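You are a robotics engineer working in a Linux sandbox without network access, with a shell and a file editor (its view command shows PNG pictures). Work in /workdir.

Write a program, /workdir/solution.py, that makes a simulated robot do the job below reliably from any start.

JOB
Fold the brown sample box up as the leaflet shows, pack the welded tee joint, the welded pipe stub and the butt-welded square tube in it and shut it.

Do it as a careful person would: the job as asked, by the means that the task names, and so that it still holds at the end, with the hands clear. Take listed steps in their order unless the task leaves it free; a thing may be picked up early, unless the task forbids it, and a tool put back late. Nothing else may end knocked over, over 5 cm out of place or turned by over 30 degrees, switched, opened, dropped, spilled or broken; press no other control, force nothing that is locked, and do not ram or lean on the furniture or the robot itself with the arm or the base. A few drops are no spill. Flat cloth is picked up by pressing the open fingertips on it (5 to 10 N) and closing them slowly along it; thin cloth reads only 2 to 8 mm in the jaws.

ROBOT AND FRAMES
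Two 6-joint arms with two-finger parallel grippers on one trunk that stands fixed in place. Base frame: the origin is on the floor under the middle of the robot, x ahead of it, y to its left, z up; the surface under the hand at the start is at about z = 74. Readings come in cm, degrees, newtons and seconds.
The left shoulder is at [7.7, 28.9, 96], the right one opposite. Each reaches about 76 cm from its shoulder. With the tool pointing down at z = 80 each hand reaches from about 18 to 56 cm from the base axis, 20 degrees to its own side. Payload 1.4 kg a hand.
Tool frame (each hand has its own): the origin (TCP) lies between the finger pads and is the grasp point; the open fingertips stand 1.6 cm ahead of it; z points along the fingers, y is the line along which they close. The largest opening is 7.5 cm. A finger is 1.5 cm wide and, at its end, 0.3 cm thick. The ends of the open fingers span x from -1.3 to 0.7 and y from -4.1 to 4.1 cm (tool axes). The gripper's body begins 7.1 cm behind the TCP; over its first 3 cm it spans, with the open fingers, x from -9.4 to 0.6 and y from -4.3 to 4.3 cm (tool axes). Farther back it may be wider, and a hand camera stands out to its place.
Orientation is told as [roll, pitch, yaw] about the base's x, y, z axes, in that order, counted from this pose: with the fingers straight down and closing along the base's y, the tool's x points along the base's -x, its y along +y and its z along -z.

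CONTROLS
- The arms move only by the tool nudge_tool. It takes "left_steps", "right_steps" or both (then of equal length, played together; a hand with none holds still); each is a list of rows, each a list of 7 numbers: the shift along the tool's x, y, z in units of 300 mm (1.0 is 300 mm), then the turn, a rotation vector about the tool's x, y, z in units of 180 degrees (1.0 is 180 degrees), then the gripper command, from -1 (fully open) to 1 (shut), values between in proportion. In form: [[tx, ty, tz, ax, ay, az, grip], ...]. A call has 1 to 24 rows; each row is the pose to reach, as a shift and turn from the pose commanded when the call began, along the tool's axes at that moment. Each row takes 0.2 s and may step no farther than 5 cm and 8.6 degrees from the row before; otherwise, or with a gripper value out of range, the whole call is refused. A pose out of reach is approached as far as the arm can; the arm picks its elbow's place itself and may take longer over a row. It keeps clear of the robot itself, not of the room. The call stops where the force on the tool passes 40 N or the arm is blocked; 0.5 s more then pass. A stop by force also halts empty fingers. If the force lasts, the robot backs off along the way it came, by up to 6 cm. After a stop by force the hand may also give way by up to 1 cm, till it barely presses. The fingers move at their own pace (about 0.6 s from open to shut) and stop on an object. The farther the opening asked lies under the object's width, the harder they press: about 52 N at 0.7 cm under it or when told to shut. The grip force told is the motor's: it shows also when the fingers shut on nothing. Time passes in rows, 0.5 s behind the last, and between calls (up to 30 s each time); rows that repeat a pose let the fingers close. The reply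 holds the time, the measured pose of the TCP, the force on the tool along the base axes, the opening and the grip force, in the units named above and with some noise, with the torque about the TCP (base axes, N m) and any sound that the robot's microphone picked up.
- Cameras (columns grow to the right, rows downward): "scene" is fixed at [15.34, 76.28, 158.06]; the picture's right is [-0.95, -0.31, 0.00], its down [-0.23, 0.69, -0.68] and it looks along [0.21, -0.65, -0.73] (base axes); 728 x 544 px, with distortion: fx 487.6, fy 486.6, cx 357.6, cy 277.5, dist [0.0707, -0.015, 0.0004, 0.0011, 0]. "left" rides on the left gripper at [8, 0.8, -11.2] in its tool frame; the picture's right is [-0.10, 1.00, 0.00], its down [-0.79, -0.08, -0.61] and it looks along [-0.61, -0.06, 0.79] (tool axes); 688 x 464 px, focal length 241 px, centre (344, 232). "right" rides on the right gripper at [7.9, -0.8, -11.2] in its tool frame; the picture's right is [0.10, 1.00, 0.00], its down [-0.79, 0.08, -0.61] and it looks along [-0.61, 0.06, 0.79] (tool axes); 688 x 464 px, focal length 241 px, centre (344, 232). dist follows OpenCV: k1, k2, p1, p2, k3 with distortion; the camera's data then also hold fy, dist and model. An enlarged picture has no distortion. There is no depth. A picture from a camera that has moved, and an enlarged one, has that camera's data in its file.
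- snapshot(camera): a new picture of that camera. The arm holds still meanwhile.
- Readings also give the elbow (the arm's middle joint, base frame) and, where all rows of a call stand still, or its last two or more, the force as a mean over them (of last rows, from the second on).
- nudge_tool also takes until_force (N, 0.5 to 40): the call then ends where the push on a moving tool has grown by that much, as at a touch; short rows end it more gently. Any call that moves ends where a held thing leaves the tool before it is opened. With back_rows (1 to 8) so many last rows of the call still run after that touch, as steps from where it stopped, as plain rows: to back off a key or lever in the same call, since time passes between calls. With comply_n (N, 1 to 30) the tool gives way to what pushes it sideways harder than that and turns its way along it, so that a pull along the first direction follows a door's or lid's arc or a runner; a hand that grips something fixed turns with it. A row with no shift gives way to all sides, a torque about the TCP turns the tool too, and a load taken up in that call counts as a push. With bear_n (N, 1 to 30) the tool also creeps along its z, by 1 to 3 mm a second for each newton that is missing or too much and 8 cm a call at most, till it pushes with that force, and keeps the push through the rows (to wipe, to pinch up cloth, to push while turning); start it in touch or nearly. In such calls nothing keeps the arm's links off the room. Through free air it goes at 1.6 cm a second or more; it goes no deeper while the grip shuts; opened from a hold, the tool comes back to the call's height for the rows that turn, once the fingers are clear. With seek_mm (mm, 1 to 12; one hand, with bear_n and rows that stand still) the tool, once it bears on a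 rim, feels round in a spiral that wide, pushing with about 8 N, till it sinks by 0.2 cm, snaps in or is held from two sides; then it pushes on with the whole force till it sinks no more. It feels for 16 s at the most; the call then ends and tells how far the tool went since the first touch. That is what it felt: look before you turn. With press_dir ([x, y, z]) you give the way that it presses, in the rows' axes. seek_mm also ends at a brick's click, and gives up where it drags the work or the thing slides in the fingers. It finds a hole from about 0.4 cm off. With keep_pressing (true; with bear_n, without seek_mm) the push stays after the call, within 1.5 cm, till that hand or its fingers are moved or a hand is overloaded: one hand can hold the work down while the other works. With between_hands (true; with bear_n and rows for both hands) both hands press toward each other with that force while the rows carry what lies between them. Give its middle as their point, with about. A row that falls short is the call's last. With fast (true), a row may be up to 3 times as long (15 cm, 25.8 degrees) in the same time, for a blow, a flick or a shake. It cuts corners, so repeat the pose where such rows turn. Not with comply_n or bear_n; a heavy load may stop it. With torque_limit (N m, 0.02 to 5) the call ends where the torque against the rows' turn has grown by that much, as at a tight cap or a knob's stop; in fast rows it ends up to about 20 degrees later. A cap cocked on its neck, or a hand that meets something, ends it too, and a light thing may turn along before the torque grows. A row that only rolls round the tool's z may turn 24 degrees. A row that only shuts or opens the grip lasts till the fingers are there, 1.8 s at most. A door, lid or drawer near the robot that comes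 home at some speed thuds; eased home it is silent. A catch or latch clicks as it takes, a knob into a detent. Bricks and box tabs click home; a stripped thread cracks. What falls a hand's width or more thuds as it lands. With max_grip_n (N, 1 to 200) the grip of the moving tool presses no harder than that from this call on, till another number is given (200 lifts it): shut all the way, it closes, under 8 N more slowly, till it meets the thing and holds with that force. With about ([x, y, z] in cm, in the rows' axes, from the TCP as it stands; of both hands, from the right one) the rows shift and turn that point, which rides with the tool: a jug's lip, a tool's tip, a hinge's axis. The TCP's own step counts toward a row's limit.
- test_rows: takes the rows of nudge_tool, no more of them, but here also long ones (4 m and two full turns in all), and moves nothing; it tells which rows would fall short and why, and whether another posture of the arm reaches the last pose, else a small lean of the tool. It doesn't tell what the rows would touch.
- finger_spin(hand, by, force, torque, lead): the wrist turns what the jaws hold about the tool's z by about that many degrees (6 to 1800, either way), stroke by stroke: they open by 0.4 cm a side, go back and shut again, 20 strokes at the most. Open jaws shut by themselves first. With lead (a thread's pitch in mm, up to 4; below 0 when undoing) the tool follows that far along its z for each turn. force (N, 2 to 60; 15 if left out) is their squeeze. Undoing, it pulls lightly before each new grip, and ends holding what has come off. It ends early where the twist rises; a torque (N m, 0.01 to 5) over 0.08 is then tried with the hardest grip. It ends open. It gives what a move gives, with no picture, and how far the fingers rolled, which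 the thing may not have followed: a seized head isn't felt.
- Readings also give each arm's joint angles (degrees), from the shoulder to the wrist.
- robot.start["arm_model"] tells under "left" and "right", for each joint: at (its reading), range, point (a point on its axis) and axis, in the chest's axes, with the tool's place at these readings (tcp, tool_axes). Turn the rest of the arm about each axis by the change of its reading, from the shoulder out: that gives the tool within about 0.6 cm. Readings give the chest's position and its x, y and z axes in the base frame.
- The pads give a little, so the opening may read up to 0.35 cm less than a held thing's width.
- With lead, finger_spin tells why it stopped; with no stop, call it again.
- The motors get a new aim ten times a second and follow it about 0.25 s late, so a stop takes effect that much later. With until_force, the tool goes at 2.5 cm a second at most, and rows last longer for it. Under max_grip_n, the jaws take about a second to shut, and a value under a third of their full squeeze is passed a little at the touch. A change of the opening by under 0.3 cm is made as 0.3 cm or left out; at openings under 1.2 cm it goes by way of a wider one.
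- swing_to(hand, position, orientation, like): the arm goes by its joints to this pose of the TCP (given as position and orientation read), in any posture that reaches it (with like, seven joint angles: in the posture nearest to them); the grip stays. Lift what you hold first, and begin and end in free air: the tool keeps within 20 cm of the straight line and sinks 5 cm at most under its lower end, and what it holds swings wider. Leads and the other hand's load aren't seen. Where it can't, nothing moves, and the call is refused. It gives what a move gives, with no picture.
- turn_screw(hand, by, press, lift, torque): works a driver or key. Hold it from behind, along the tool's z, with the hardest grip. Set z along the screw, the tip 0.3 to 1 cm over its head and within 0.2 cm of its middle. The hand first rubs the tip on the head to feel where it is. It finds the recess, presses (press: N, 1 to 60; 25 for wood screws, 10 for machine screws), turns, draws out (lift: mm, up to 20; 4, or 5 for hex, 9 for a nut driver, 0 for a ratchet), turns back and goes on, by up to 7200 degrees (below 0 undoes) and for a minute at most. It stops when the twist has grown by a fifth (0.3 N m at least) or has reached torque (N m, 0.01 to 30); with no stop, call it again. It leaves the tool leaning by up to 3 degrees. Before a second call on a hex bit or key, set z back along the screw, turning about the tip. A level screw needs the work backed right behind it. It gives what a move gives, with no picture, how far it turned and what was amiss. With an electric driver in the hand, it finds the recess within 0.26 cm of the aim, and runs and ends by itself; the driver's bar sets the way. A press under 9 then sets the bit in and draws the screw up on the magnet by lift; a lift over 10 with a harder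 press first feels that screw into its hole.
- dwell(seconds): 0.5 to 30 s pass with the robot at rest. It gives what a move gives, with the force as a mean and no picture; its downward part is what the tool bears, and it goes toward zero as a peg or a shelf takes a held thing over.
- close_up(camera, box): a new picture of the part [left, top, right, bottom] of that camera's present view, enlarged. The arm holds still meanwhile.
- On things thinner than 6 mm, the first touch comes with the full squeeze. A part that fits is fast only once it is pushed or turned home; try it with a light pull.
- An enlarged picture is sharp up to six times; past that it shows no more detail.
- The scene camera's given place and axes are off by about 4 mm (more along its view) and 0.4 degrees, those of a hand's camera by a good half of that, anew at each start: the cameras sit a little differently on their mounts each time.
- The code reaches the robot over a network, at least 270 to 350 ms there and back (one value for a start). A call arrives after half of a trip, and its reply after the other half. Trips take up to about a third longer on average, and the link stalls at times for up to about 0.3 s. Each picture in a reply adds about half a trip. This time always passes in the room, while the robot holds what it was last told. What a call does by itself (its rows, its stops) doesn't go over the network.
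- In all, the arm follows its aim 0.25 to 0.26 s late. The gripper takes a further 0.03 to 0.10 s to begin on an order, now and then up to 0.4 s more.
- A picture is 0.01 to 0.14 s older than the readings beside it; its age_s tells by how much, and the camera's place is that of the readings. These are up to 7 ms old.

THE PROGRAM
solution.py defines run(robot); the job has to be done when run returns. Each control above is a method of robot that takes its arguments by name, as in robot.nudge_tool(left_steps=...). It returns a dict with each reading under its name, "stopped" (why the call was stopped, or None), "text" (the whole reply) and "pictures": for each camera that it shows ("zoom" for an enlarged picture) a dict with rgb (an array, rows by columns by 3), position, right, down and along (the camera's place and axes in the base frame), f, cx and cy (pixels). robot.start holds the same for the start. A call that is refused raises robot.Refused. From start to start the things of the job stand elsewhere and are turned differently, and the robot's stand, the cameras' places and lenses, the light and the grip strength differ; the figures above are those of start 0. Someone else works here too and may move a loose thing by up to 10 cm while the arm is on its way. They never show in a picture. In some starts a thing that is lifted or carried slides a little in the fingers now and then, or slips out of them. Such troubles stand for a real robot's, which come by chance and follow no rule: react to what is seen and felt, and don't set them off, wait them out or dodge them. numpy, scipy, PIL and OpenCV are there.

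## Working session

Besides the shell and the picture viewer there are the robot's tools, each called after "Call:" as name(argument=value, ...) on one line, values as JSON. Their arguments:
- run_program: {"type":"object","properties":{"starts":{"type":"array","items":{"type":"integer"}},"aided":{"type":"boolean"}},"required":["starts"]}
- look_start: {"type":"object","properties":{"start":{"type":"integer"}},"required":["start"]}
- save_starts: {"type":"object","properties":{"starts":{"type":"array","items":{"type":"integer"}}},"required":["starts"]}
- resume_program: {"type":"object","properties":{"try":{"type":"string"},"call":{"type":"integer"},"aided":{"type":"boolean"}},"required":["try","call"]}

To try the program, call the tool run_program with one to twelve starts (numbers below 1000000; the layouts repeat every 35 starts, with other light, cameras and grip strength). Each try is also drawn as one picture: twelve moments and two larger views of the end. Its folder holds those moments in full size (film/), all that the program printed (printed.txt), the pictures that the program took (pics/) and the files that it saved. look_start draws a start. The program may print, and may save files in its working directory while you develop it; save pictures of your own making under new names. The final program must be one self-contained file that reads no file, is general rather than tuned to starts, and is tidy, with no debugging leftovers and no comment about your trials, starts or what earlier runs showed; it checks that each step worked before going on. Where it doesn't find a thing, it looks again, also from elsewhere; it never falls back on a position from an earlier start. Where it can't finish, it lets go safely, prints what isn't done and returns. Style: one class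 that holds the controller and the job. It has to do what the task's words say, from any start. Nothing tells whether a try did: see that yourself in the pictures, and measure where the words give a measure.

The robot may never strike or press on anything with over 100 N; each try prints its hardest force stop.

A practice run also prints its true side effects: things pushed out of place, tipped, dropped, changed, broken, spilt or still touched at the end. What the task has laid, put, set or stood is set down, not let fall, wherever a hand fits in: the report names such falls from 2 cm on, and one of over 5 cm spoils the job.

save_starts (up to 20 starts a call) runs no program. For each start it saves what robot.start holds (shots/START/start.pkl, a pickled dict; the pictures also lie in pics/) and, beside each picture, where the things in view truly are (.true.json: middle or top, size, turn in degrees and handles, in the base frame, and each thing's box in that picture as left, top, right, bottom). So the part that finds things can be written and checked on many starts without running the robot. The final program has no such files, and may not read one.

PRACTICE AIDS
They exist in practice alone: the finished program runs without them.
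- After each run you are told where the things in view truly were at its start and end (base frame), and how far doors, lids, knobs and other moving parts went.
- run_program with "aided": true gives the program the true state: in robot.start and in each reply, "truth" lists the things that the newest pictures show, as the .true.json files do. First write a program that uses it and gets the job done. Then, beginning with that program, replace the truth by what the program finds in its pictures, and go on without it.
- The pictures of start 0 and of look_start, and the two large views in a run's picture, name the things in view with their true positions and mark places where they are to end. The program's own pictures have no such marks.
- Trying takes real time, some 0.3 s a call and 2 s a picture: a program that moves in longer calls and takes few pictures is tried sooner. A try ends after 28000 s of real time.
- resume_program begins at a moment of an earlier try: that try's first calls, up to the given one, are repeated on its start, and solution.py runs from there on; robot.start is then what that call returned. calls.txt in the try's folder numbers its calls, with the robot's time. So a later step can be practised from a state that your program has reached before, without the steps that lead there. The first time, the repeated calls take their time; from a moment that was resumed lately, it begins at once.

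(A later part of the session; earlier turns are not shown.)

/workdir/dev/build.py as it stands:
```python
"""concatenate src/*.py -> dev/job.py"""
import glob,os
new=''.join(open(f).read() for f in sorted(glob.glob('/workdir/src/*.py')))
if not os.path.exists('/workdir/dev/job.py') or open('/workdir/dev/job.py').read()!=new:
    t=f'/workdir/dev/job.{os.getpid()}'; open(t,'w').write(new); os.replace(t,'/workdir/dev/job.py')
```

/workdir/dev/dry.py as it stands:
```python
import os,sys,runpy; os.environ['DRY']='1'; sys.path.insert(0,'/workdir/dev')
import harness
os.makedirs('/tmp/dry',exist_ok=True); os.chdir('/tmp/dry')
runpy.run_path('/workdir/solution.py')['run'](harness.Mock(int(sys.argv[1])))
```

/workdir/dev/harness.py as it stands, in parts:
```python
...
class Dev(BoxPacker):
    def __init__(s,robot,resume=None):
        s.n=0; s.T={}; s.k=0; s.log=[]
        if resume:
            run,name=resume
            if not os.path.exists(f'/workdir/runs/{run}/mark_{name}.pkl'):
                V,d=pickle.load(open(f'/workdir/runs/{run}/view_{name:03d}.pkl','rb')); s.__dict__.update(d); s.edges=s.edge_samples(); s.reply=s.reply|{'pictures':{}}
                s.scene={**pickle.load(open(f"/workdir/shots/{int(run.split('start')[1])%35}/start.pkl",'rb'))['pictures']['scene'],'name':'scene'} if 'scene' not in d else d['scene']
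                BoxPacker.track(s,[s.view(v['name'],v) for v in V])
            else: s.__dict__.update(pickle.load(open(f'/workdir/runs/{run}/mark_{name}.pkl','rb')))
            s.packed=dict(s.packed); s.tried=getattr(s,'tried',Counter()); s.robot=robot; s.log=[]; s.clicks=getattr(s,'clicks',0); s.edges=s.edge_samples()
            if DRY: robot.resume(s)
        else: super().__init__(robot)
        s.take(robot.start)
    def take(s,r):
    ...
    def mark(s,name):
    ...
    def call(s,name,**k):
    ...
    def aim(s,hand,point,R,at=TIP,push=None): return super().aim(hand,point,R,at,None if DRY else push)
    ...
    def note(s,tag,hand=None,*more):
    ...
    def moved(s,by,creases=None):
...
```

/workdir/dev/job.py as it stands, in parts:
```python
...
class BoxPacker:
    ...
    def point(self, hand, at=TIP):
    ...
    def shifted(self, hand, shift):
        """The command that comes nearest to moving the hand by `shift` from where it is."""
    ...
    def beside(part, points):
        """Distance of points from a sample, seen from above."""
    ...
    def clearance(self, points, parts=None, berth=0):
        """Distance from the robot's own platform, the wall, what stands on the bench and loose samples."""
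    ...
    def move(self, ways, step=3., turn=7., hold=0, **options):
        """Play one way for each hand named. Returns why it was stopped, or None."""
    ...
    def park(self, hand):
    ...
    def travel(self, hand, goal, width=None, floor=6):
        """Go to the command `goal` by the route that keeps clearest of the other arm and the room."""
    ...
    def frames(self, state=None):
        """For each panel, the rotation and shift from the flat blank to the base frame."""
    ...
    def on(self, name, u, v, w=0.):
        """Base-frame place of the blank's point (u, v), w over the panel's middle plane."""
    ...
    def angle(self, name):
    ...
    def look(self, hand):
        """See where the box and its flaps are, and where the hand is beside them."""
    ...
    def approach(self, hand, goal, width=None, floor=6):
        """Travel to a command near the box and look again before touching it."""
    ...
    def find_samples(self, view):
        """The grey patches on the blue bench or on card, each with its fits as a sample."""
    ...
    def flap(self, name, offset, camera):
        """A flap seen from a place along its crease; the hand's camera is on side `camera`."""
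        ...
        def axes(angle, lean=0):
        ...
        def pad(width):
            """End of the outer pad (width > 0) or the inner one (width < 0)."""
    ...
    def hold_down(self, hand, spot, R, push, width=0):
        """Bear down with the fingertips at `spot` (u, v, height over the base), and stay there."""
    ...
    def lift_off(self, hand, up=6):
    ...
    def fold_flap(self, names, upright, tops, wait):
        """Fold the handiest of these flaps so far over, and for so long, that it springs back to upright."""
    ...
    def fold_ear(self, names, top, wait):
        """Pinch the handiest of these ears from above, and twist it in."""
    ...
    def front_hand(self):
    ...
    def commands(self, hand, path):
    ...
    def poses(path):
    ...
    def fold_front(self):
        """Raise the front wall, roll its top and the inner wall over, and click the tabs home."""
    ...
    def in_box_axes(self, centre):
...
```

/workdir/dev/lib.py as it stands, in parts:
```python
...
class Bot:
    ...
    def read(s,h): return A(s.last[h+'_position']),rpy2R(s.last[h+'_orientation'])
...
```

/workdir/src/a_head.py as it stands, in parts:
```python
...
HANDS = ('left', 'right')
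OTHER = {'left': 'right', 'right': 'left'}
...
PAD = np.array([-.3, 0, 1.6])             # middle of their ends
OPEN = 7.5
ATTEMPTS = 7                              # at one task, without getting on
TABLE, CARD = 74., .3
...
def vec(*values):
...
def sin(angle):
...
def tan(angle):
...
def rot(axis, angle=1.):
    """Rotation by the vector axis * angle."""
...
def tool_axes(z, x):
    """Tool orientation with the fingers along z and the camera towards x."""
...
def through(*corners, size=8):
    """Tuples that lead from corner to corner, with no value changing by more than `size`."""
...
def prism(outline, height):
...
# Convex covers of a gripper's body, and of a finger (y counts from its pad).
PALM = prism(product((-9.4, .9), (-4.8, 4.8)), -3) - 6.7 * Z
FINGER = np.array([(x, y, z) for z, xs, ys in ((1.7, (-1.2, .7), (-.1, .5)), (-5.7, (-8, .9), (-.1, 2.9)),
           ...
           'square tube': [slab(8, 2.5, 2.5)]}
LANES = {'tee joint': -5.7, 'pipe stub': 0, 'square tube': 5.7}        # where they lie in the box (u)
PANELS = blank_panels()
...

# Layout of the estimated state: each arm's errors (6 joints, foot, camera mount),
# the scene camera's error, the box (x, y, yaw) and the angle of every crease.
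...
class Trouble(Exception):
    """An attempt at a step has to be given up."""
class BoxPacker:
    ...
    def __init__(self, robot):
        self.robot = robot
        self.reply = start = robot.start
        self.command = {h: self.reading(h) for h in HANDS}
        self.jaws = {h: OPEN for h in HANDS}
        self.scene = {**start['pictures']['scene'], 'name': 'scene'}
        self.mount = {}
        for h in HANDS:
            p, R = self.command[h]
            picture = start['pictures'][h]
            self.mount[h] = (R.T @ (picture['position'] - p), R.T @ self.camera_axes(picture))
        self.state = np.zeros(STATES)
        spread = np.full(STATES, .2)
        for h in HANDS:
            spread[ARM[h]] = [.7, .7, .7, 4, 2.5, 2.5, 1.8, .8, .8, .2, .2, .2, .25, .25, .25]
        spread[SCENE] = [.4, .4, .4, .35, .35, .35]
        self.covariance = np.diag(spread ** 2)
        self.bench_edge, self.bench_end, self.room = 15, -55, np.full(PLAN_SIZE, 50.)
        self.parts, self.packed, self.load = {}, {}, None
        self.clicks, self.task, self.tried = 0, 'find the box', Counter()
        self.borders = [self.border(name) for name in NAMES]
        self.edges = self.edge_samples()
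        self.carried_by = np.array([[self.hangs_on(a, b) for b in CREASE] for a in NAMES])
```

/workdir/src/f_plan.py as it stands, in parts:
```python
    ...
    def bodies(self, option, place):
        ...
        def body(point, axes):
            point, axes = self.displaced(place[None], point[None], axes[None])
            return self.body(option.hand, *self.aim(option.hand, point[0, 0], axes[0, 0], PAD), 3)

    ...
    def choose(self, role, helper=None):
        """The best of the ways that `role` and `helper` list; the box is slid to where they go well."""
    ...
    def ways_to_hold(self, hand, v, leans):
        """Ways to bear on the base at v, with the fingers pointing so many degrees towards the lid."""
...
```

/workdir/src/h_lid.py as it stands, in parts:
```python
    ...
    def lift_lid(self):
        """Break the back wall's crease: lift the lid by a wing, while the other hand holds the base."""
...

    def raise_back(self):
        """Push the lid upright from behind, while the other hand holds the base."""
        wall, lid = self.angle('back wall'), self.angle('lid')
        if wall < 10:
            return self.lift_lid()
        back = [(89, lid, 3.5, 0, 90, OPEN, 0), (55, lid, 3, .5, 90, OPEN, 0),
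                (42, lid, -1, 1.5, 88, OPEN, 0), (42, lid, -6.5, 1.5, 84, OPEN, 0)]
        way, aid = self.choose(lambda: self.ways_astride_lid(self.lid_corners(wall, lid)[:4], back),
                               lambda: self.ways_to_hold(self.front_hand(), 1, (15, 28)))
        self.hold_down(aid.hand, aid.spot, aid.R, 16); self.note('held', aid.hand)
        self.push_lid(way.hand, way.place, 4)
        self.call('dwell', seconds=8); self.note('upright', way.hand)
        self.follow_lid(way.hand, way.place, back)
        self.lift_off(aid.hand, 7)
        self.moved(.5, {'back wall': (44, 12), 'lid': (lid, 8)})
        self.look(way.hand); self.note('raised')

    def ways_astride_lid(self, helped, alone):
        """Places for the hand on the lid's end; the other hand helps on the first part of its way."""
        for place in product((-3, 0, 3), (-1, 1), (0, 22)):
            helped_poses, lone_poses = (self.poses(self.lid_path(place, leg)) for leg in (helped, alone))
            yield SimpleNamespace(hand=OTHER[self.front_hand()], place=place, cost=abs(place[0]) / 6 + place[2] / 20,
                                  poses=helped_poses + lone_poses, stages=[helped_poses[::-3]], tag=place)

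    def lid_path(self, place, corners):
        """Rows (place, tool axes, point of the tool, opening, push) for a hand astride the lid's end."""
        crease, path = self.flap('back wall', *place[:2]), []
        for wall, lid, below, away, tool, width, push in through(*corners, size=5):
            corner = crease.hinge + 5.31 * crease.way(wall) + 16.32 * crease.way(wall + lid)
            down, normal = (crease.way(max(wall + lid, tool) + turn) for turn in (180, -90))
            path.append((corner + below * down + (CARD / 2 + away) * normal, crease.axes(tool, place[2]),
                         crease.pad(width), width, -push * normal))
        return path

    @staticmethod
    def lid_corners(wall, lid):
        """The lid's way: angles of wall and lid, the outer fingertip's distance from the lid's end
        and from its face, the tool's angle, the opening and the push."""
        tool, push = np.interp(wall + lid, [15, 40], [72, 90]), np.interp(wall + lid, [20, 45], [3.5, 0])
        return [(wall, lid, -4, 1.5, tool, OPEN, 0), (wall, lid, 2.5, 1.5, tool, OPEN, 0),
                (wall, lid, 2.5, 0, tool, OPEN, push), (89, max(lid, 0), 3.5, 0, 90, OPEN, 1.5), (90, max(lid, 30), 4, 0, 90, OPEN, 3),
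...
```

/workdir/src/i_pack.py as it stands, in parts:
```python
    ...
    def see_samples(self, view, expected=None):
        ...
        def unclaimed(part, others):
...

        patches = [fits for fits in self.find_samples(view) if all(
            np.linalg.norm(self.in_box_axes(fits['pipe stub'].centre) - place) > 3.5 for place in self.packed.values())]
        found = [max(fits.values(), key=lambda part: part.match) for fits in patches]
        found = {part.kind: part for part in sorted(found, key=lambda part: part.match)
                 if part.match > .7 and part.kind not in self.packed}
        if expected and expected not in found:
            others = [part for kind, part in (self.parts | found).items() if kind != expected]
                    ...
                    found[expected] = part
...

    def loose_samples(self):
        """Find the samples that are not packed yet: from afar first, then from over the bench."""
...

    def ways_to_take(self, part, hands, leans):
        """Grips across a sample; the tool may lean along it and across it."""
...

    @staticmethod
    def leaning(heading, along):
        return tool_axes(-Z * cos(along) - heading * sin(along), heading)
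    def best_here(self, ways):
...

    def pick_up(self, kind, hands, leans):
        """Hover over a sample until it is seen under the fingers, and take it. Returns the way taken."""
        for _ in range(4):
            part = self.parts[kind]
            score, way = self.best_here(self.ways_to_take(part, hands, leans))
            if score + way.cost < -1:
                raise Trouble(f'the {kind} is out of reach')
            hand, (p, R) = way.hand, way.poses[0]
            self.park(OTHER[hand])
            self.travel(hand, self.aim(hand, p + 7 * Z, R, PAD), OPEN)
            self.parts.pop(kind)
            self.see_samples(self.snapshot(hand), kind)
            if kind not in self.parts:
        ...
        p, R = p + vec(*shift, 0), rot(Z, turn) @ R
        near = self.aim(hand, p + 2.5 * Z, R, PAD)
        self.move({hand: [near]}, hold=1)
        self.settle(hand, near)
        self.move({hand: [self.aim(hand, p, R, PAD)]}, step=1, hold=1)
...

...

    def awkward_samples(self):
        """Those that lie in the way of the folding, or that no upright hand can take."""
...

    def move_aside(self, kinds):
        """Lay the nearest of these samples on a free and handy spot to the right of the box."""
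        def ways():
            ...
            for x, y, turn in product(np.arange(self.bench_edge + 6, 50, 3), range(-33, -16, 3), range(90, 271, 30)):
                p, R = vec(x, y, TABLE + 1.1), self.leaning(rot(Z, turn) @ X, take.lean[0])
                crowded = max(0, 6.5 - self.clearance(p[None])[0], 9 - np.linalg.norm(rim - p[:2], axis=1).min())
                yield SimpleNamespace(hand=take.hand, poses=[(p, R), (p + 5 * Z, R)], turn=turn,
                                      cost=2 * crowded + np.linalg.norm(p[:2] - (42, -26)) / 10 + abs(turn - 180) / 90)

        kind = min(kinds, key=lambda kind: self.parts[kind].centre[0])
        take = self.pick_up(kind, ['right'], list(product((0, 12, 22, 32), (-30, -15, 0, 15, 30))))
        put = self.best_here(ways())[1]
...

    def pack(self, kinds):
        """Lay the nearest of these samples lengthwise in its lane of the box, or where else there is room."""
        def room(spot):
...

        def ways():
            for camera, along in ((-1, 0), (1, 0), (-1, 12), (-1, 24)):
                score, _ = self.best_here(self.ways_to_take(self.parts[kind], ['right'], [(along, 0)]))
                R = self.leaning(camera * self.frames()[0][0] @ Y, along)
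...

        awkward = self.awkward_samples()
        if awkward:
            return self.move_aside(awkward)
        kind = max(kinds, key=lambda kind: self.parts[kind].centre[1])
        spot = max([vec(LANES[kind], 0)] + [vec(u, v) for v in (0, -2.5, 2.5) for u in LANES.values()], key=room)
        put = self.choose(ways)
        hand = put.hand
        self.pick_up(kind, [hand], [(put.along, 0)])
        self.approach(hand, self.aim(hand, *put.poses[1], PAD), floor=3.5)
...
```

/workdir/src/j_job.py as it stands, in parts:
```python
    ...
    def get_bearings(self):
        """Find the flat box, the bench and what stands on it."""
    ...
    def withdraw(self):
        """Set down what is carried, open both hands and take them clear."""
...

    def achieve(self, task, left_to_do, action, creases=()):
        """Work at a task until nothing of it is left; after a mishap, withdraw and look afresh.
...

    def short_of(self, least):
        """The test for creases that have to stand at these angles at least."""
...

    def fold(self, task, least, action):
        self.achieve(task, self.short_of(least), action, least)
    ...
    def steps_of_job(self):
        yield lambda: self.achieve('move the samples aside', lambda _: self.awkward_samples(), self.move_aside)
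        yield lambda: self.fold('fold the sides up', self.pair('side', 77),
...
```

View /tmp/a.png

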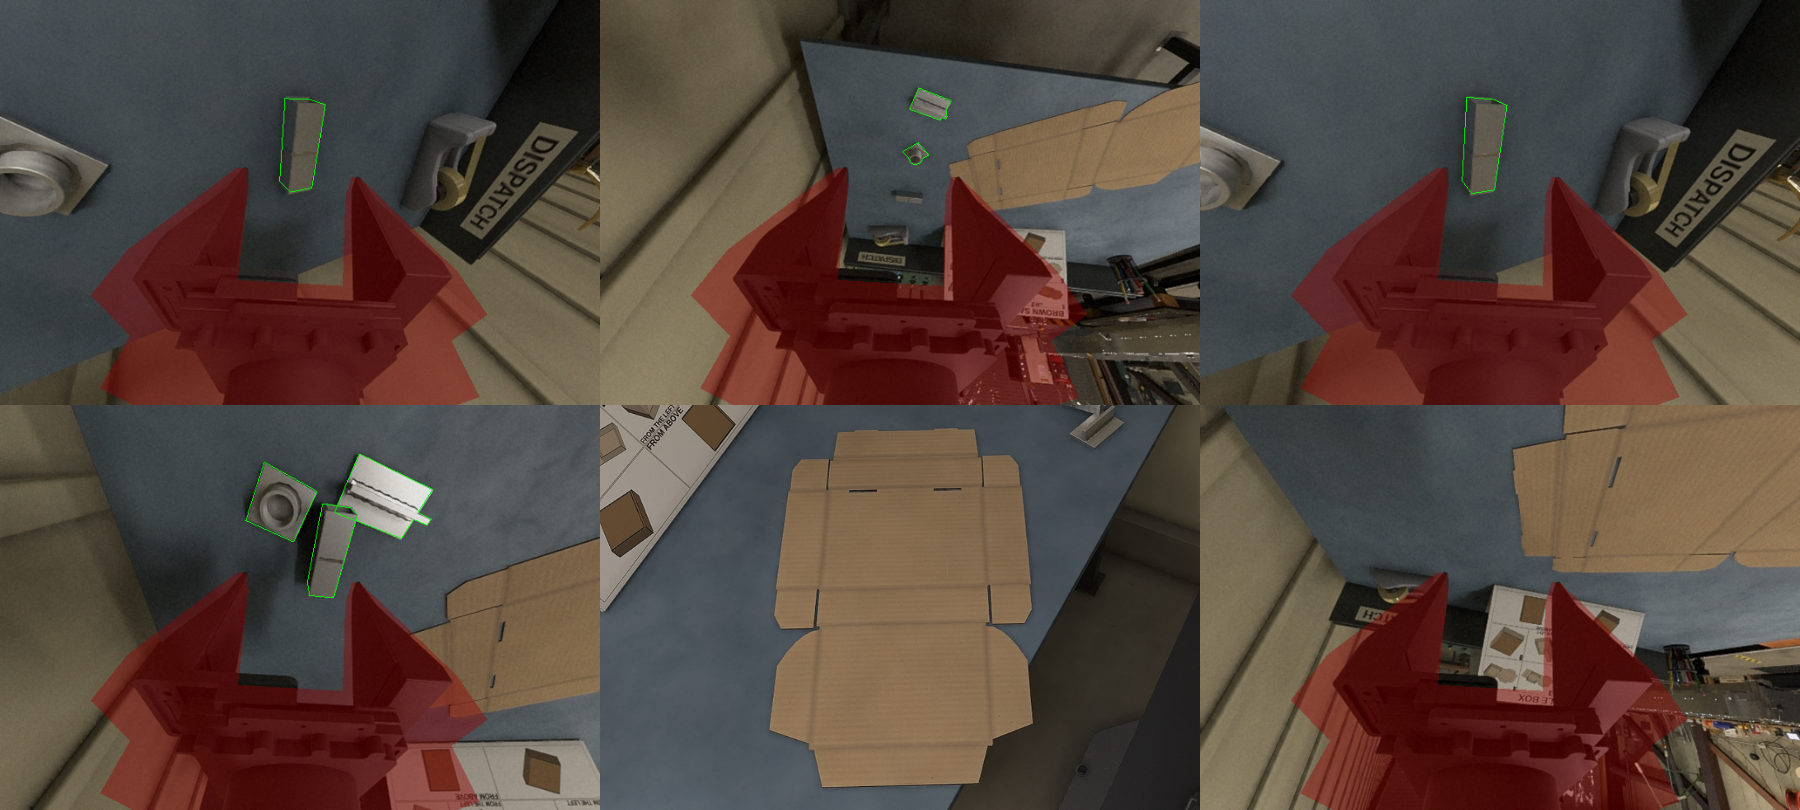

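```bash
cd /workdir; python3 - <<'E'
def sub(f,a,b,n=1):
    s=open(f).read(); assert s.count(a)>=1,(f,a); assert n!=1 or s.count(a)==1,(f,a,s.count(a)); open(f,'w').write(s.replace(a,b))
A,I,J='src/a_head.py','src/i_pack.py','src/j_job.py'
sub(A,"PALM = prism(product((-9.4, .9), (-4.8, 4.8)), -3) - 6.7 * Z","PALM = prism(product((-9.4, .9), (-4.6, 4.6)), -3.2) - 5.9 * Z")
sub(A,"LANES = {","OPENINGS = {'tee joint': 4, 'pipe stub': 5.6, 'square tube': 5.1}     # of the jaws that go round them\nLANES = {")
sub(I,'''        found = [max(fits.values(), key=lambda part: part.match) for fits in patches]
        found = {part.kind: part for part in sorted(found, key=lambda part: part.match)
                 if part.match > .7 and part.kind not in self.packed}
''','''        found = [max(fits.values(), key=lambda part: part.match) for fits in patches]
        found = {part.kind: part for part in sorted(found, key=lambda part: part.match)
                 if part.match > (.85 if elsewhere(part) else .7) and part.kind not in self.packed}
''')
sub(I,'''        patches = [fits for fits in self.find_samples(view) if all(''','''        def elsewhere(part):
            return part.kind in self.parts and unclaimed(part, [self.parts[part.kind]])

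        patches = [fits for fits in self.find_samples(view) if all(''')
s=open(I).read(); i=s.index('    def ways_to_take('); j=s.index('    @staticmethod\n    def leaning')
s=s[:i]+'''    def ways_to_take(self, kind, leans):
        """The right hand's grips across a sample; the tool may lean along it and across it."""
        part, half = self.parts[kind], OPENINGS[kind] / 2
        turns = range(0, 360, 30) if kind == 'pipe stub' else (0, 180)
        for turn, (along, across) in product(turns, leans):
            heading = rot(Z, part.yaw + turn) @ X
            R = rot(heading, across) @ self.leaning(heading, along)
            p = vec(*part.centre, TABLE + max(1.1, .25 + half * abs(sin(across))))
            fingers = p + np.outer((-1, 1), R[:, 1]) * (half + .3)
            room = min([1.5] + [self.beside(other, fingers).min() for other in self.parts.values() if other is not part])
            yield SimpleNamespace(hand='right', parts=[], lean=(along, across), poses=[(p, R), (p + 7 * Z, R)],
                                  cost=np.hypot(along, 1.5 * across) / 8 + 2 * (1.5 - room), tag=(turn, along, across))

'''+s[j:]
open(I,'w').write(s)
sub(I,"    def pick_up(self, kind, hands, leans):","    def pick_up(self, kind, leans):")
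sub(I,'''            part = self.parts[kind]
            score, way = self.best_here(self.ways_to_take(part, hands, leans))
            if score + way.cost < -1:
                raise Trouble(f'the {kind} is out of reach')
            hand, (p, R) = way.hand, way.poses[0]
            self.park(OTHER[hand])
            self.travel(hand, self.aim(hand, p + 7 * Z, R, PAD), OPEN)
            self.parts.pop(kind)
''','''            score, way = self.best_here(self.ways_to_take(kind, leans))
            if score + way.cost < -3:
                del self.parts[kind]
                raise Trouble(f'the {kind} is out of reach')
            hand, (p, R) = way.hand, way.poses[0]
            self.park(OTHER[hand])
            self.travel(hand, self.aim(hand, p + 7 * Z, R, PAD), OPEN)
            part = self.parts.pop(kind)
''')
sub(I,'''        near = self.aim(hand, p + 2.5 * Z, R, PAD)
        self.move({hand: [near]}, hold=1)
''','''        near = self.aim(hand, p + 2.5 * Z, R, PAD)
        self.move({hand: [(*near, OPENINGS[kind])]}, hold=2)
''')
s=open(I).read(); i=s.index('    def awkward_samples('); j=s.index('    def move_aside(')
s=s[:i]+'''    def samples_in_the_way(self):
        return [kind for kind in self.loose_samples() if self.parts[kind].centre[1] > -15]

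'''+s[j:]
open(I,'w').write(s)
sub(I,'''                p, R = vec(x, y, TABLE + 1.1), self.leaning(rot(Z, turn) @ X, take.lean[0])
                crowded = max(0, 6.5 - self.clearance(p[None])[0], 9 - np.linalg.norm(rim - p[:2], axis=1).min())
                yield SimpleNamespace(hand=take.hand, poses=[(p, R), (p + 5 * Z, R)], turn=turn,
''','''                p = vec(x, y, take.poses[0][0][2])
                R, upright = (self.leaning(rot(Z, turn) @ X, along) for along in (take.lean[0], 0))
                crowded = max(0, 7 - self.clearance(p[None])[0], 9 - np.linalg.norm(rim - p[:2], axis=1).min())
                yield SimpleNamespace(hand=take.hand, turn=turn, poses=[(p, R), (p + 5 * Z, R), (p + 7 * Z, upright)],
''')
sub(I,"self.pick_up(kind, ['right'], list(","self.pick_up(kind, list(")
sub(I,"self.ways_to_take(self.parts[kind], ['right'], [(along, 0)]))","self.ways_to_take(kind, [(along, 0)]))")
sub(I,'''        awkward = self.awkward_samples()
        if awkward:
            return self.move_aside(awkward)
        kind = max(kinds, key=lambda kind: self.parts[kind].centre[1])
''','''        def handy(kind):
            score, way = self.best_here(self.ways_to_take(kind, [(0, 0)]))
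            return score + way.cost > 3

        if not any(map(handy, kinds)):
            return self.move_aside(kinds)
        kind = max(filter(handy, kinds), key=lambda kind: self.parts[kind].centre[1])
''')
sub(I,'''        """Lay the nearest of these samples lengthwise in its lane of the box, or where else there is room."""''',
'''        """Lay one of these samples lengthwise in its lane of the box, or where else there is room.

        Those that no upright hand can take are brought nearer first."""''')
sub(I,"self.pick_up(kind, [hand], [(put.along, 0)])","self.pick_up(kind, [(put.along, 0)])")
sub(J,"lambda _: self.awkward_samples(), self.move_aside)","lambda _: self.samples_in_the_way(), self.move_aside)")
E
sed -n '/def put_down/,$p' src/i_pack.py; grep -n "hover\|taken\|put \|placed" runs/092_start{48,62,67}/printed.txt | sed 's/ T: .*//' | cut -c10-170
```

```text
    def put_down(self, hand, kind, p, R):
        """Lower a sample until it rests on what is under it, and let go."""
        near = self.aim(hand, p + 1.8 * Z, R, PAD)
        self.move({hand: [near]}, step=1.5, hold=1)
        self.settle(hand, near)
        self.touch_down(hand, p, R, PAD, 4); self.note('put', hand, self.point(hand, PAD) - p)
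        self.load = None
        self.let_go(hand, min(OPEN, self.width(hand) + 1.5), 7)
        self.see_samples(self.snapshot(hand), kind)

    def samples_in_the_way(self):
        return [kind for kind in self.loose_samples() if self.parts[kind].centre[1] > -15]

    def move_aside(self, kinds):
        """Lay the nearest of these samples on a free and handy spot to the right of the box."""
        def ways():
            rim = self.rim()[:, :2]
            for x, y, turn in product(np.arange(self.bench_edge + 6, 50, 3), range(-33, -16, 3), range(90, 271, 30)):
                p = vec(x, y, take.poses[0][0][2])
                R, upright = (self.leaning(rot(Z, turn) @ X, along) for along in (take.lean[0], 0))
                crowded = max(0, 7 - self.clearance(p[None])[0], 9 - np.linalg.norm(rim - p[:2], axis=1).min())
                yield SimpleNamespace(hand=take.hand, turn=turn, poses=[(p, R), (p + 5 * Z, R), (p + 7 * Z, upright)],
                                      cost=2 * crowded + np.linalg.norm(p[:2] - (42, -26)) / 10 + abs(turn - 180) / 90)

        kind = min(kinds, key=lambda kind: self.parts[kind].centre[0])
        take = self.pick_up(kind, list(product((0, 12, 22, 32), (-30, -15, 0, 15, 30))))
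        put = self.best_here(ways())[1]
        p, R = put.poses[0]
        self.travel(put.hand, self.aim(put.hand, p + 2.5 * Z, R, PAD), floor=3.5)
        self.put_down(put.hand, kind, p, R)
        self.parts.setdefault(kind, SimpleNamespace(kind=kind, centre=p[:2], yaw=put.turn))

    def pack(self, kinds):
        """Lay one of these samples lengthwise in its lane of the box, or where else there is room.

        Those that no upright hand can take are brought nearer first."""
        def room(spot):
            return min([5.3] + [np.linalg.norm((spot - place) * [1, .7]) for place in self.packed.values()])

        def ways():
            for camera, along in ((-1, 0), (1, 0), (-1, 12), (-1, 24)):
                score, _ = self.best_here(self.ways_to_take(kind, [(along, 0)]))
                R = self.leaning(camera * self.frames()[0][0] @ Y, along)
                yield SimpleNamespace(hand='right', along=along, R=R, cost=9 - score, tag=(camera, along),
                                      poses=[(self.on('base', *spot, height), R) for height in (1.25, 9)])

        def handy(kind):
            score, way = self.best_here(self.ways_to_take(kind, [(0, 0)]))
            return score + way.cost > 3

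        if not any(map(handy, kinds)):
            return self.move_aside(kinds)
        kind = max(filter(handy, kinds), key=lambda kind: self.parts[kind].centre[1])
        spot = max([vec(LANES[kind], 0)] + [vec(u, v) for v in (0, -2.5, 2.5) for u in LANES.values()], key=room)
        put = self.choose(ways)
        hand = put.hand
        self.pick_up(kind, [(put.along, 0)])
        self.approach(hand, self.aim(hand, *put.poses[1], PAD), floor=3.5)
        self.put_down(hand, kind, self.on('base', *spot, 1.25), put.R)
        if kind not in self.parts:
            self.packed.setdefault(kind, spot)
start48/printed.txt:2:[9] hover w7.51 g0 F[-2  0  0] square tube (0, 0, -30) [ 0.22 -1.16] 1.2 0.92
start48/printed.txt:3:[13] taken w0.00 g34 F[ 0 -1  3] [ 0.91 -0.05  1.51]
start48/printed.txt:5:[22] hover w7.45 g0 F[-2  0 -2] square tube (0, 0, -30) [-0.21  0.17] -2.4 0.9
start48/printed.txt:6:[26] taken w2.40 g50 F[-1 -1  5] [ 0.46 -0.01  1.19]
start48/printed.txt:7:[31] put w2.38 g50 F[-2  0  6] [0.01 0.09 2.04]
start48/printed.txt:8:[34] placed  square tube NOT SEEN [42.8, -30.1, 75.5]89
start48/printed.txt:192:[554] hover w7.45 g0 F[-1  1  1] tee joint (180, 0, 0) [ 1.32 -2.22] 70.2 0.47
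start48/printed.txt:195:[570] hover w7.45 g0 F[-1  1  1] tee joint (180, 0, 0) [ 1.56 -2.32] 71.4 0.47
start62/printed.txt:2:[15] hover w7.50 g0 F[-2  0  0] square tube (0, 0, 0) [0.54 0.12] -1.8 0.95
start62/printed.txt:3:[19] taken w2.42 g52 F[1 0 0] [ 0.03  0.17 -0.04]
start62/printed.txt:4:[24] put w2.42 g52 F[-1  0  3] [ 0.04  0.13 -0.06]
start62/printed.txt:5:[27] placed  square tube seen [44.1, -29.9, 75.2]0
start62/printed.txt:211:[528] hover w7.47 g0 F[ 1 -1  0] tee joint (180, 0, 0) [ 0.15 -0.2 ] -1.2 0.84
start62/printed.txt:212:[532] taken w0.40 g52 F[1 1 0] [0.07 0.02 0.03]
start62/printed.txt:213:[539] put w0.40 g53 F[-1 -1  3] [-0.05  0.17  0.26]
start62/printed.txt:214:[542] placed  tee joint seen [23.9, 8.1, 75.6]0
start67/printed.txt:2:[9] hover w7.50 g0 F[0 0 0] pipe stub (90, 0, 0) [-0.16  0.12] 0.0 0.92
start67/printed.txt:3:[13] taken w2.90 g51 F[0 0 1] [-0.03  0.06  0.08]
start67/printed.txt:4:[18] put w2.90 g51 F[1 0 4] [ 0.11  0.11 -0.06]
start67/printed.txt:5:[21] placed  pipe stub seen [39.6, -27.1, 75.3]0
start67/printed.txt:6:[23] hover w7.50 g0 F[0 1 0] square tube (0, 0, -15) [ 0.07 -0.27] 0.0 0.94
start67/printed.txt:7:[27] taken w2.39 g51 F[-3  0  2] [0.29 0.05 0.64]
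start67/printed.txt:8:[32] put w2.39 g51 F[-1  0  4] [0.01 0.01 0.39]
start67/printed.txt:9:[35] placed  square tube seen [30.4, -21.3, 75.2]0
start67/printed.txt:161:[428] hover w7.50 g0 F[0 0 0] square tube (180, 0, 0) [-0.19 -0.31] 0.0 0.88
start67/printed.txt:162:[432] taken w2.39 g51 F[1 1 1] [ 0.14 -0.04  0.21]
start67/printed.txt:163:[441] put w2.39 g51 F[2 3 4] [0.04 0.16 0.35]
start67/printed.txt:164:[444] placed  square tube seen [29.1, 11.5, 75.5]0
start67/printed.txt:170:[460] hover w7.50 g0 F[2 0 2] tee joint (180, 0, 0) [-0.12 -0.45] -1.2 0.92
start67/printed.txt:171:[464] taken w0.42 g52 F[ 1 -1  0] [ 0.01 -0.09  0.21]
start67/printed.txt:172:[473] put w0.42 g51 F[ 0 -2  4] [ 0.2  -0.14  0.76]
start67/printed.txt:173:[476] placed  tee joint seen [37.3, 10.8, 75.6]0
start67/printed.txt:176:[478] hover w7.46 g0 F[1 0 1] pipe stub (0, 0, 0) [-0.38 -0.28] -0.0 0.93
start67/printed.txt:177:[482] taken w2.90 g51 F[1 0 2] [ 0.08 -0.04  0.17]
start67/printed.txt:179:[491] put w2.90 g51 F[-2 -1  4] [ 0.07 -0.02  0.36]
start67/printed.txt:180:[494] placed  pipe stub seen [32.5, 7.9, 75.6]0
```

```bash
cd /workdir; python3 - <<'E'
def sub(f,a,b,n=1):
    s=open(f).read(); assert s.count(a)>=1,(f,a); assert n!=1 or s.count(a)==1,(f,a,s.count(a)); open(f,'w').write(s.replace(a,b))
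A,F,H,J='src/a_head.py','src/f_plan.py','src/h_lid.py','src/j_job.py'
sub(A,"        self.clicks, self.task, self.tried = 0, 'find the box', Counter()\n","        self.task, self.tried, self.confused, self.clicks = 'find the box', Counter(), False, 0\n")
sub('dev/harness.py',"s.tried=getattr(s,'tried',Counter());","s.tried=getattr(s,'tried',Counter()); s.confused=False;")
sub(F,"axes[0, 0], PAD), 3)","axes[0, 0], PAD), getattr(option, 'width', 3))")
s=open(J).read(); i=s.index('    def achieve('); j=s.index('    def short_of(')
s=s[:i]+'''    def achieve(self, task, left_to_do, action, creases=(), needed=True):
        """Work at a task until nothing of it is left; after a mishap, withdraw and look afresh.

        `left_to_do` is told how many degrees short a fold may be: that grows with the attempts.
        """
        self.task, fewest, vain = task, np.inf, 0
        while vain < (ATTEMPTS if needed else 4):
            vain += 1
            try:
                if self.confused:
                    self.withdraw()
                    self.moved(2)
                    self.look(self.front_hand())
                    self.confused = False
                names = left_to_do(3 * max(0, vain - 2))
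                if not names:
                    self.mark(task)
                    return
                if len(names) < fewest:
                    fewest, vain = len(names), 1
                action(names)
            except (Trouble, self.robot.Refused) as trouble:
                print(f'{task}: {trouble}')
                self.moved(0, {name: (self.angle(name), 30) for name in creases})
                self.confused = True
        if needed:
            raise Trouble('no attempt worked')

'''+s[j:]
i=s.index('    def fold(self')
s=s[:i]+'''    def fold(self, task, least, action, needed=True):
        self.achieve(task, self.short_of(least), action, least, needed)

    def pair(self, name, least):
        return {f'{side} {name}': least for side in HANDS}

    def steps_of_job(self):
        yield lambda: self.achieve('move the samples aside', lambda _: self.samples_in_the_way(), self.move_aside, needed=False)
        yield lambda: self.fold('fold the sides up', self.pair('side', 77),
                                lambda names: self.fold_flap(names, 82, (120, 143), 30))
        yield lambda: self.fold('fold in the front ears', self.pair('front ear', 79),
                                lambda names: self.fold_ear(names, 152, 12))
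        yield lambda: self.fold('fold in the back ears', self.pair('back ear', 83),
                                lambda names: self.fold_ear(names, 157, 25))
        yield lambda: self.fold('roll the front wall', {'front wall': 86, 'wall top': 80, 'inner wall': 80},
                                lambda _: self.fold_front())
        yield lambda: self.fold('fold up the lid wings', self.pair('lid wing', 78),
                                lambda names: self.fold_flap(names, 83, (120, 146, 154), 20))
        yield lambda: self.fold('fold up the lid flap', {'lid flap': 60},
                                lambda names: self.fold_flap(names, 0, (122, 134), 10))
        yield lambda: self.fold('raise the back wall', {'back wall': 33, 'lid': -20}, lambda _: self.raise_back(), needed=False)
        yield lambda: self.achieve('pack the samples', lambda _: self.loose_samples(), self.pack)
        yield lambda: self.fold('shut the lid', {'back wall': 84, 'lid': 86}, lambda _: self.shut_lid())

    def run(self):
        try:
            self.get_bearings()
            for step in self.steps_of_job():
                step()
        except (Trouble, self.robot.Refused) as trouble:
            print(f'Not done, from this step on: {self.task} ({trouble})')
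        try:
            self.withdraw()
        except (Trouble, self.robot.Refused) as trouble:
            print(f'The hands could not be parked: {trouble}')
'''
open(J,'w').write(s)

s=open(H).read(); i=s.index('    def raise_back(')
s=s[:i]+'''    def raise_back(self):
        """Push the lid upright from behind, while the other hand holds the base."""
        wall, lid = self.angle('back wall'), self.angle('lid')
        if wall < 10:
            return self.lift_lid()
        back = [(89, lid, 3.5, 0, 90, OPEN, 0, 0), (55, lid, 3, .5, 90, OPEN, 0, 0),
                (42, lid, -1, 1.5, 88, OPEN, 0, 0), (42, lid, -6.5, 1.5, 84, OPEN, 0, 0)]
        way, aid = self.choose(lambda: self.ways_astride_lid(self.push_corners()[:-1], back),
                               lambda: self.ways_to_hold(self.front_hand(), 1, (15, 28)))
        self.hold_down(aid.hand, aid.spot, aid.R, 16); self.note('held', aid.hand)
        self.push_lid(way.hand, way.place, slice(-1))
        self.call('dwell', seconds=8); self.note('upright', way.hand)
        self.follow_lid(way.hand, way.place, back)
        self.lift_off(aid.hand, 7)
        self.moved(.5, {'back wall': (44, 12), 'lid': (lid, 8)})
        self.look(way.hand); self.note('raised')

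    def ways_astride_lid(self, helped, alone):
        """Places for the hand on the lid's end; the other hand helps on the first part of its way."""
        for place in product((-3, 0, 3), (-1, 1), (0, 22)):
            helped_poses, lone_poses = (self.poses(self.lid_path(place, leg)) for leg in (helped, alone))
            yield SimpleNamespace(hand=OTHER[self.front_hand()], place=place, cost=abs(place[0]) / 6 + place[2] / 20,
                                  poses=helped_poses + lone_poses, stages=[helped_poses[::-3]], width=OPEN, tag=place)

    def lid_path(self, place, corners):
        """Rows (place, tool axes, point of the tool, opening, push) for a hand astride the lid's end.

        A corner of the way holds the angles of wall and lid, the outer fingertip's distance from the lid's
        end and from its face, the tool's angle, the opening, and the push on the lid and towards its hinge.
        """
        crease, path = self.flap('back wall', *place[:2]), []
        for wall, lid, below, away, tool, width, push, draw in through(*corners, size=5):
            end = crease.hinge + 5.31 * crease.way(wall) + 16.32 * crease.way(wall + lid)
            down, normal = (crease.way(max(wall + lid, tool) + turn) for turn in (180, -90))
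            path.append((end + below * down + (CARD / 2 + away) * normal, crease.axes(tool, place[2]),
                         crease.pad(width), width, draw * down - push * normal))
        return path

    def push_corners(self):
        """The way that gets a finger behind the lid's end, stands the wall up and tips the lid over."""
        wall, lid = self.angle('back wall'), self.angle('lid')
        tool, push = np.interp(wall + lid, [15, 40], [72, 90]), np.interp(wall + lid, [20, 45], [3.5, 0])
        away = np.interp(wall + lid, [100, 140], [1.5, 6])
        return [(wall, lid, away / .6 - 6.5, away, tool, OPEN, 0, 0), (wall, lid, 2.5, 1.5, tool, OPEN, 0, 0),
                (wall, lid, 2.5, 0, tool, OPEN, push, 0), (89, max(lid, 0), 3.5, 0, 90, OPEN, 1.5, 0),
                (90, max(lid, 22), 4, 0, 90, OPEN, 3, 0)]

    def follow_lid(self, hand, place, corners):
        for a, b in zip(corners, corners[1:]):
            self.move({hand: self.commands(hand, self.lid_path(place, [a, b]))}, step=1.5); self.note('lid', hand)

    def push_lid(self, hand, place, part):
        """Look from above the lid's end, and go a part of the pushing way. Returns its last corner."""
        self.approach(hand, self.commands(hand, self.lid_path(place, self.push_corners()))[0][:2], OPEN)
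        corners = self.push_corners()[part]
        self.follow_lid(hand, place, corners)
        return corners[-1]

    def ways_to_block(self):
        """Open fingers that stand on the bench before the box, so that it cannot slide."""
        base = self.frames()[0][0]
        R = tool_axes(base @ vec(0, tan(33), -1), -base @ Y)
        for u in (-2, 0, 2):
            poses = [(self.on('base', u, v, height), R) for v, height in ((-10.7, 0), (-10.7, 8), (-20, 4))]
            yield SimpleNamespace(hand=self.front_hand(), spot=(u, -10.7, -CARD / 2), R=R, poses=poses,
                                  stages=[poses[:1]], cost=abs(u) / 4, width=OPEN, tag=u)

    def tip_lid_over(self):
        """Bring the hand astride the lid's end, with the back wall upright. Returns hand, place and corner."""
        def ways():
            return self.ways_astride_lid(self.push_corners(), TUCK + PRESS)

        way, aid = self.choose(ways, self.ways_to_block) if self.angle('lid') < 25 else (self.choose(ways), None)
        if aid:
            self.hold_down(aid.hand, aid.spot, aid.R, 10, OPEN); self.note('held', aid.hand)
        self.tips = True
        corner = self.push_lid(way.hand, way.place, slice(None))
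        if aid:
            self.move({aid.hand: [self.shifted(aid.hand, .5 * Z), self.aim(aid.hand, *aid.poses[2], PAD)]}, step=2)
            self.park(aid.hand)
        self.moved(.7, {'back wall': (89, 3), 'lid': (corner[1], 8)})
        self.look(way.hand); self.note('looked'); self.mark('over')
        return way.hand, way.place, corner

    def tuck_flap(self, hand, place, corner):
        """Lower the lid with its end between the fingers, so that the front one bends the flap into the box."""
        for firmer in (0, .4, .7):
            corners = np.array(TUCK) - np.outer(np.array(TUCK)[:, 5] < 5, np.eye(8)[5]) * firmer
            self.follow_lid(hand, place, [corner, *corners])
            self.moved(.5, {'lid': (78, 5), 'lid flap': (110, 3)})
            self.look(hand); self.note('tucked', hand)
            tip = self.point(hand, self.flap('back wall', *place[:2]).pad(-self.width(hand)))
            if self.in_box_axes(tip[:2])[1] > -7.7 and tip[2] < TABLE + 7:
                return
            corner = (90, 55, 4, 0, 92, OPEN, 0, 0)
            self.follow_lid(hand, place, [corners[-1], (90, 60, 4, 0, 110, 5, 0, 0), corner])
        self.moved(0, {'lid flap': (70, 15)})
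        raise Trouble('the flap does not go in')

    def shut_lid(self):
        """Swing the lid over, tuck its flap in, and hold it down until its creases have set."""
        hand, place, corner = self.tip_lid_over()
        if corner[1] < 76:
            self.tuck_flap(hand, place, corner)
            corner = TUCK[-1]
        self.follow_lid(hand, place, [corner, *PRESS])
        self.call('dwell', seconds=25)
        self.lift_off(hand, 8)
        self.call('dwell', seconds=10)
        self.moved(.7, {'back wall': (88, 10), 'lid': (85, 15), 'lid flap': (88, 3)})
        self.look(hand); self.note('end')
'''
open(H,'w').write(s)
sub(A,"# Layout of the estimated state","""# The corners (see lid_path) of the ways that tuck the lid's flap in, and that press the lid down.
TUCK = [(90, 46, 3.8, 0, 78, OPEN, 2, 0), (90, 49, 3.8, 0, 82, 6.4, 2, 1), (90, 52, 3.8, 0, 93, 5.5, 2, 2),
        (90, 55, 3.8, 0, 104, 4.7, 2, 2), (90, 60, 3.8, 0, 114, 4, 2, 2), (90, 72, 3.8, 0, 121, 3.8, 2.5, 2),
        (90, 79, 3.8, 0, 123, 3.8, 3, 2)]
PRESS = [(90, 82, 4, 0, 95, 4.8, 3, 0), (90, 84, 4, 0, 85, OPEN, 3, 0), (90, 90, 4, 0, 80, OPEN, 10, 0)]

# Layout of the estimated state""")
E
python3 dev/dryall.py 4 32 18 1
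```

```text
4: calls 527 slides 6 low [] warns 0 [] []
32: calls 535 slides 6 low [] warns 0 [] []
18: calls 624 slides 11 low [-19.0, -2.6, 2.8] warns 3 ['103 gap 41.0 joint 1 plat 36.5', '106 gap 37.4 joint 1 plat 26.2'] ['fold the sides up: the box cannot be brought within reach']
1: calls 496 slides 5 low [] warns 0 [] []
```

```bash
cd /workdir; cat > solution.py <<'E'
import sys; sys.path.insert(0,'/workdir/dev')
from harness import *
def run(robot):
    b=Dev(robot,('092_start39',505)); b.show=('BW','L','LF','LLW','RLW'); b.task='shut the lid'
    try: b.shut_lid()
    except Trouble as t: print(t)
E
python3 dev/dry.py 39; (python3 dev/dryall.py > /tmp/dryall.txt 2>&1 &)
```

```text
[505] choose  7.9 [ 38.39   7.16 -13.14]
[505] chose  left (0, -1, 22) 0 7.9
MARK over call 523 t 1246.9
```

Call:
resume_program(try="092_start39", call=505, aided=true)

```text
start 39: the program ran to its end; ended at 1307 s after 30 calls; force stops 0; side effects: sample box lid is still touched; sample box flap is still touched; picture: runs/095_start39/film.png
truly, at the start (base frame, cm): brown sample box middle [39.6, 5.4, 74.1], turned -14.0 degrees; welded tee joint middle [52.7, -20.7, 75.3], turned -139.0 degrees; brown sample box inside top [39.6, 5.6, 74.3], turned -14.0 degrees; welded pipe stub middle [39.6, -27.1, 75.3], turned 174.0 degrees; butt-welded square tube middle [56.2, -36.1, 75.2], turned -174.0 degrees; brown sample box left side middle [27.1, 8.6, 74.1], turned to 0.0 degrees (shut 90.0, open 0.0); brown sample box left front ear middle [24.4, -2.3, 74.1], turned to -0.0 degrees (shut 90.0, open 0.0); brown sample box front wall middle [36.7, -5.5, 74.1], turned to -0.0 degrees (shut 90.0, open 0.0); brown sample box wall top middle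 [36.0, -8.4, 74.1], turned to -0.0 degrees (shut 90.0, open 0.0); brown sample box left back ear middle [30.0, 19.5, 74.1], turned to 0.0 degrees (shut 90.0, open 0.0); brown sample box inner wall middle [35.2, -11.3, 74.1], turned to -0.0 degrees (shut 90.0, open 0.0); brown sample box back wall middle [42.4, 16.4, 74.1], turned to -0.0 degrees (shut 90.0, open 0.0); brown sample box right side middle [52.0, 2.2, 74.1], turned to 0.0 degrees (shut 90.0, open 0.0); brown sample box right front ear middle [49.1, -8.7, 74.1], turned to -0.0 degrees (shut 90.0, open 0.0); brown sample box left lid wing middle [33.8, 30.1, 74.1], turned to 0.0 degrees (shut 90.0, open 0.0); brown sample box right back ear middle [54.8, 13.1, 74.1], turned to 0.0 degrees (shut 90.0, open 0.0)
truly, at the end (base frame, cm): brown sample box middle [38.4, 4.7, 74.1], turned -13.0 degrees; welded tee joint middle [32.6, 6.2, 75.6], turned -105.0 degrees; brown sample box inside top [38.5, 4.9, 74.3], turned -13.0 degrees; welded pipe stub middle [37.8, 4.9, 75.6], turned -45.0 degrees; butt-welded square tube middle [42.9, 3.1, 75.5], turned -112.0 degrees; brown sample box lid flap middle [37.7, 1.5, 89.4], turned to 88.9 degrees (shut 90.0, open 0.0); brown sample box lid middle [39.4, 8.6, 85.1], turned to 56.5 degrees (shut 90.0, open 0.0); brown sample box left lid wing middle [29.4, 9.2, 83.9], turned to 87.1 degrees (shut 90.0, open 0.0); brown sample box wall top middle [36.5, -3.4, 79.5], turned to 87.7 degrees (shut 90.0, open 0.0); brown sample box right lid wing middle [48.6, 4.7, 83.9], turned to 85.7 degrees (shut 90.0, open 0.0); brown sample box inner wall middle [36.6, -3.0, 76.9], turned to 91.5 degrees (shut 90.0, open 0.0); brown sample box front wall middle [36.5, -3.7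, 76.8], turned to 89.5 degrees (shut 90.0, open 0.0); brown sample box left side middle [28.5, 7.1, 76.8], turned to 89.1 degrees (shut 90.0, open 0.0); brown sample box left front ear middle [29.5, -1.7, 76.9], turned to 89.6 degrees (shut 90.0, open 0.0); brown sample box back wall middle [40.6, 13.7, 76.8], turned to 78.4 degrees (shut 90.0, open 0.0); brown sample box left back ear middle [33.3, 14.4, 76.8], turned to 91.3 degrees (shut 90.0, open 0.0)
truly, parts that move: brown sample box left side turns from 90 (shut) to 0 (open) degrees: 0 at the start, 0 to 148 on the way, 89.1 at the end; brown sample box left front ear turns from 90 (shut) to 0 (open) degrees: -0 at the start, -27.8 to 152 on the way, 89.6 at the end; brown sample box front wall turns from 90 (shut) to 0 (open) degrees: -0 at the start, -0.1 to 90.7 on the way, 89.5 at the end; brown sample box wall top turns from 90 (shut) to 0 (open) degrees: -0 at the start, -0 to 97.3 on the way, 87.7 at the end; brown sample box left back ear turns from 90 (shut) to 0 (open) degrees: 0 at the start, -27.8 to 155.5 on the way, 91.3 at the end; brown sample box inner wall turns from 90 (shut) to 0 (open) degrees: -0 at the start, -0.2 to 111.7 on the way, 91.5 at the end; brown sample box back wall turns from 90 (shut) to 0 (open) degrees: -0 at the start, -1.6 to 90.5 on the way, 78.4 at the end; brown sample box right side turns from 90 (shut) to 0 (open) degrees: 0 at the start, 0 to 140.9 on the way, 89.1 at the end
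[505] choose  7.9 [ 38.39   7.16 -13.14]
[505] chose  left (0, -1, 22) 0 7.9
[512] held w7.47 g0 F[4 0 9] T: BW=37 LF=60 LLW=87 RLW=84 |38.8,7.2,-13
[516] lid w7.50 g0 F[-1  1  2] tips [-0.1 20.1 11. ] [-0.1 27.6 10.6] z[ 0.38 -0.05 -0.92] T: BW=37 LF=60 LLW=87 RLW=84 |38.8,7.2,-13
[517] lid w7.50 g0 F[-3  0  0] tips [-0.1 18.2 10.9] [-0.1 25.7 10.4] z[ 0.37 -0.07 -0.93] T: BW=37 LF=61 LLW=87 RLW=84 |38.7,6.9,-13
[518] lid w7.50 g0 F[ 2  1 -1] tips [-0.2  1.1 18.7] [-0.1  8.6 18.5] z[ 0.38 -0.03 -0.93] T: BW=37 L=6 LF=59 LLW=87 RLW=84 |38.7,6.9,-13
[519] lid w7.50 g0 F[-2  3  0] tips [-0.2 -4.4 17.6] [-0.1  3.1 17.3] z[ 0.38 -0.04 -0.92] T: BW=37 L=24 LF=59 LLW=87 RLW=84 |38.7,6.7,-13
[523] looked  T: BW=90 L=24 LF=59 LLW=87 RLW=84 |38.6,6.6,-13
MARK over call 523 t 1287.9
[524] lid w7.51 g0 F[ 2 -2 10] tips [-0.  -7.2 17. ] [ 0.   0.2 15.7] z[ 0.38 -0.16 -0.91] T: BW=90 L=34 LF=57 LLW=87 RLW=84 |38.3,4.8,-13
STOPPED 525 stopped in row 2 (left hand): the held thing left the tool; the comman
[526] lid w6.58 g24 F[-2  4 16] tips [-0.1 -5.2 16.7] [-0.1  1.4 16.5] z[ 0.41 -0.04 -0.91] T: BW=90 L=27 LF=64 LLW=87 RLW=84 |38.3,4.8,-13
STOPPED 527 stopped in row 3 (left hand): the held thing left the tool; the comman
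[528] lid w5.69 g22 F[-4  6 15] tips [-0.4 -4.3 15.1] [-0.3  1.3 16.1] z[ 0.4   0.16 -0.9 ] T: BW=90 L=27 LF=66 LLW=87 RLW=84 |38.3,4.8,-13
[529] lid w4.84 g21 F[-4  4 14] tips [-0.4 -3.4 14.1] [-0.3  1.1 15.9] z[ 0.39  0.34 -0.86] T: BW=90 L=28 LF=81 LLW=87 RLW=84 |38.4,4.7,-13
[530] lid w4.29 g35 F[-2  3 11] tips [-0.3 -3.1 13.4] [-0.3  0.6 15.7] z[ 0.39  0.49 -0.78] T: BW=90 L=31 LF=89 LLW=87 RLW=84 |38.4,4.6,-12
[531] lid w4.26 g57 F[-3  2 14] tips [-0.4 -3.8 12. ] [-0.3 -0.5 14.7] z[ 0.4   0.59 -0.7 ] T: BW=90 L=40 LF=89 LLW=87 RLW=84 |38.4,4.7,-13
[532] lid w4.28 g58 F[-3  1 16] tips [-0.5 -3.4 10.8] [-0.4 -0.4 13.8] z[ 0.4   0.65 -0.65] T: BW=78 L=56 LF=89 LLW=87 RLW=86 |38.4,4.7,-13
[534] look [0, 0] [ 0.4  1.8 -0.5] BW+12 L+18 LF+21 BAD
[535] look [0, 0] [  2.1   1.3 -15.5] BW+12 L+12 LF+21 BAD
the box is not seen
```

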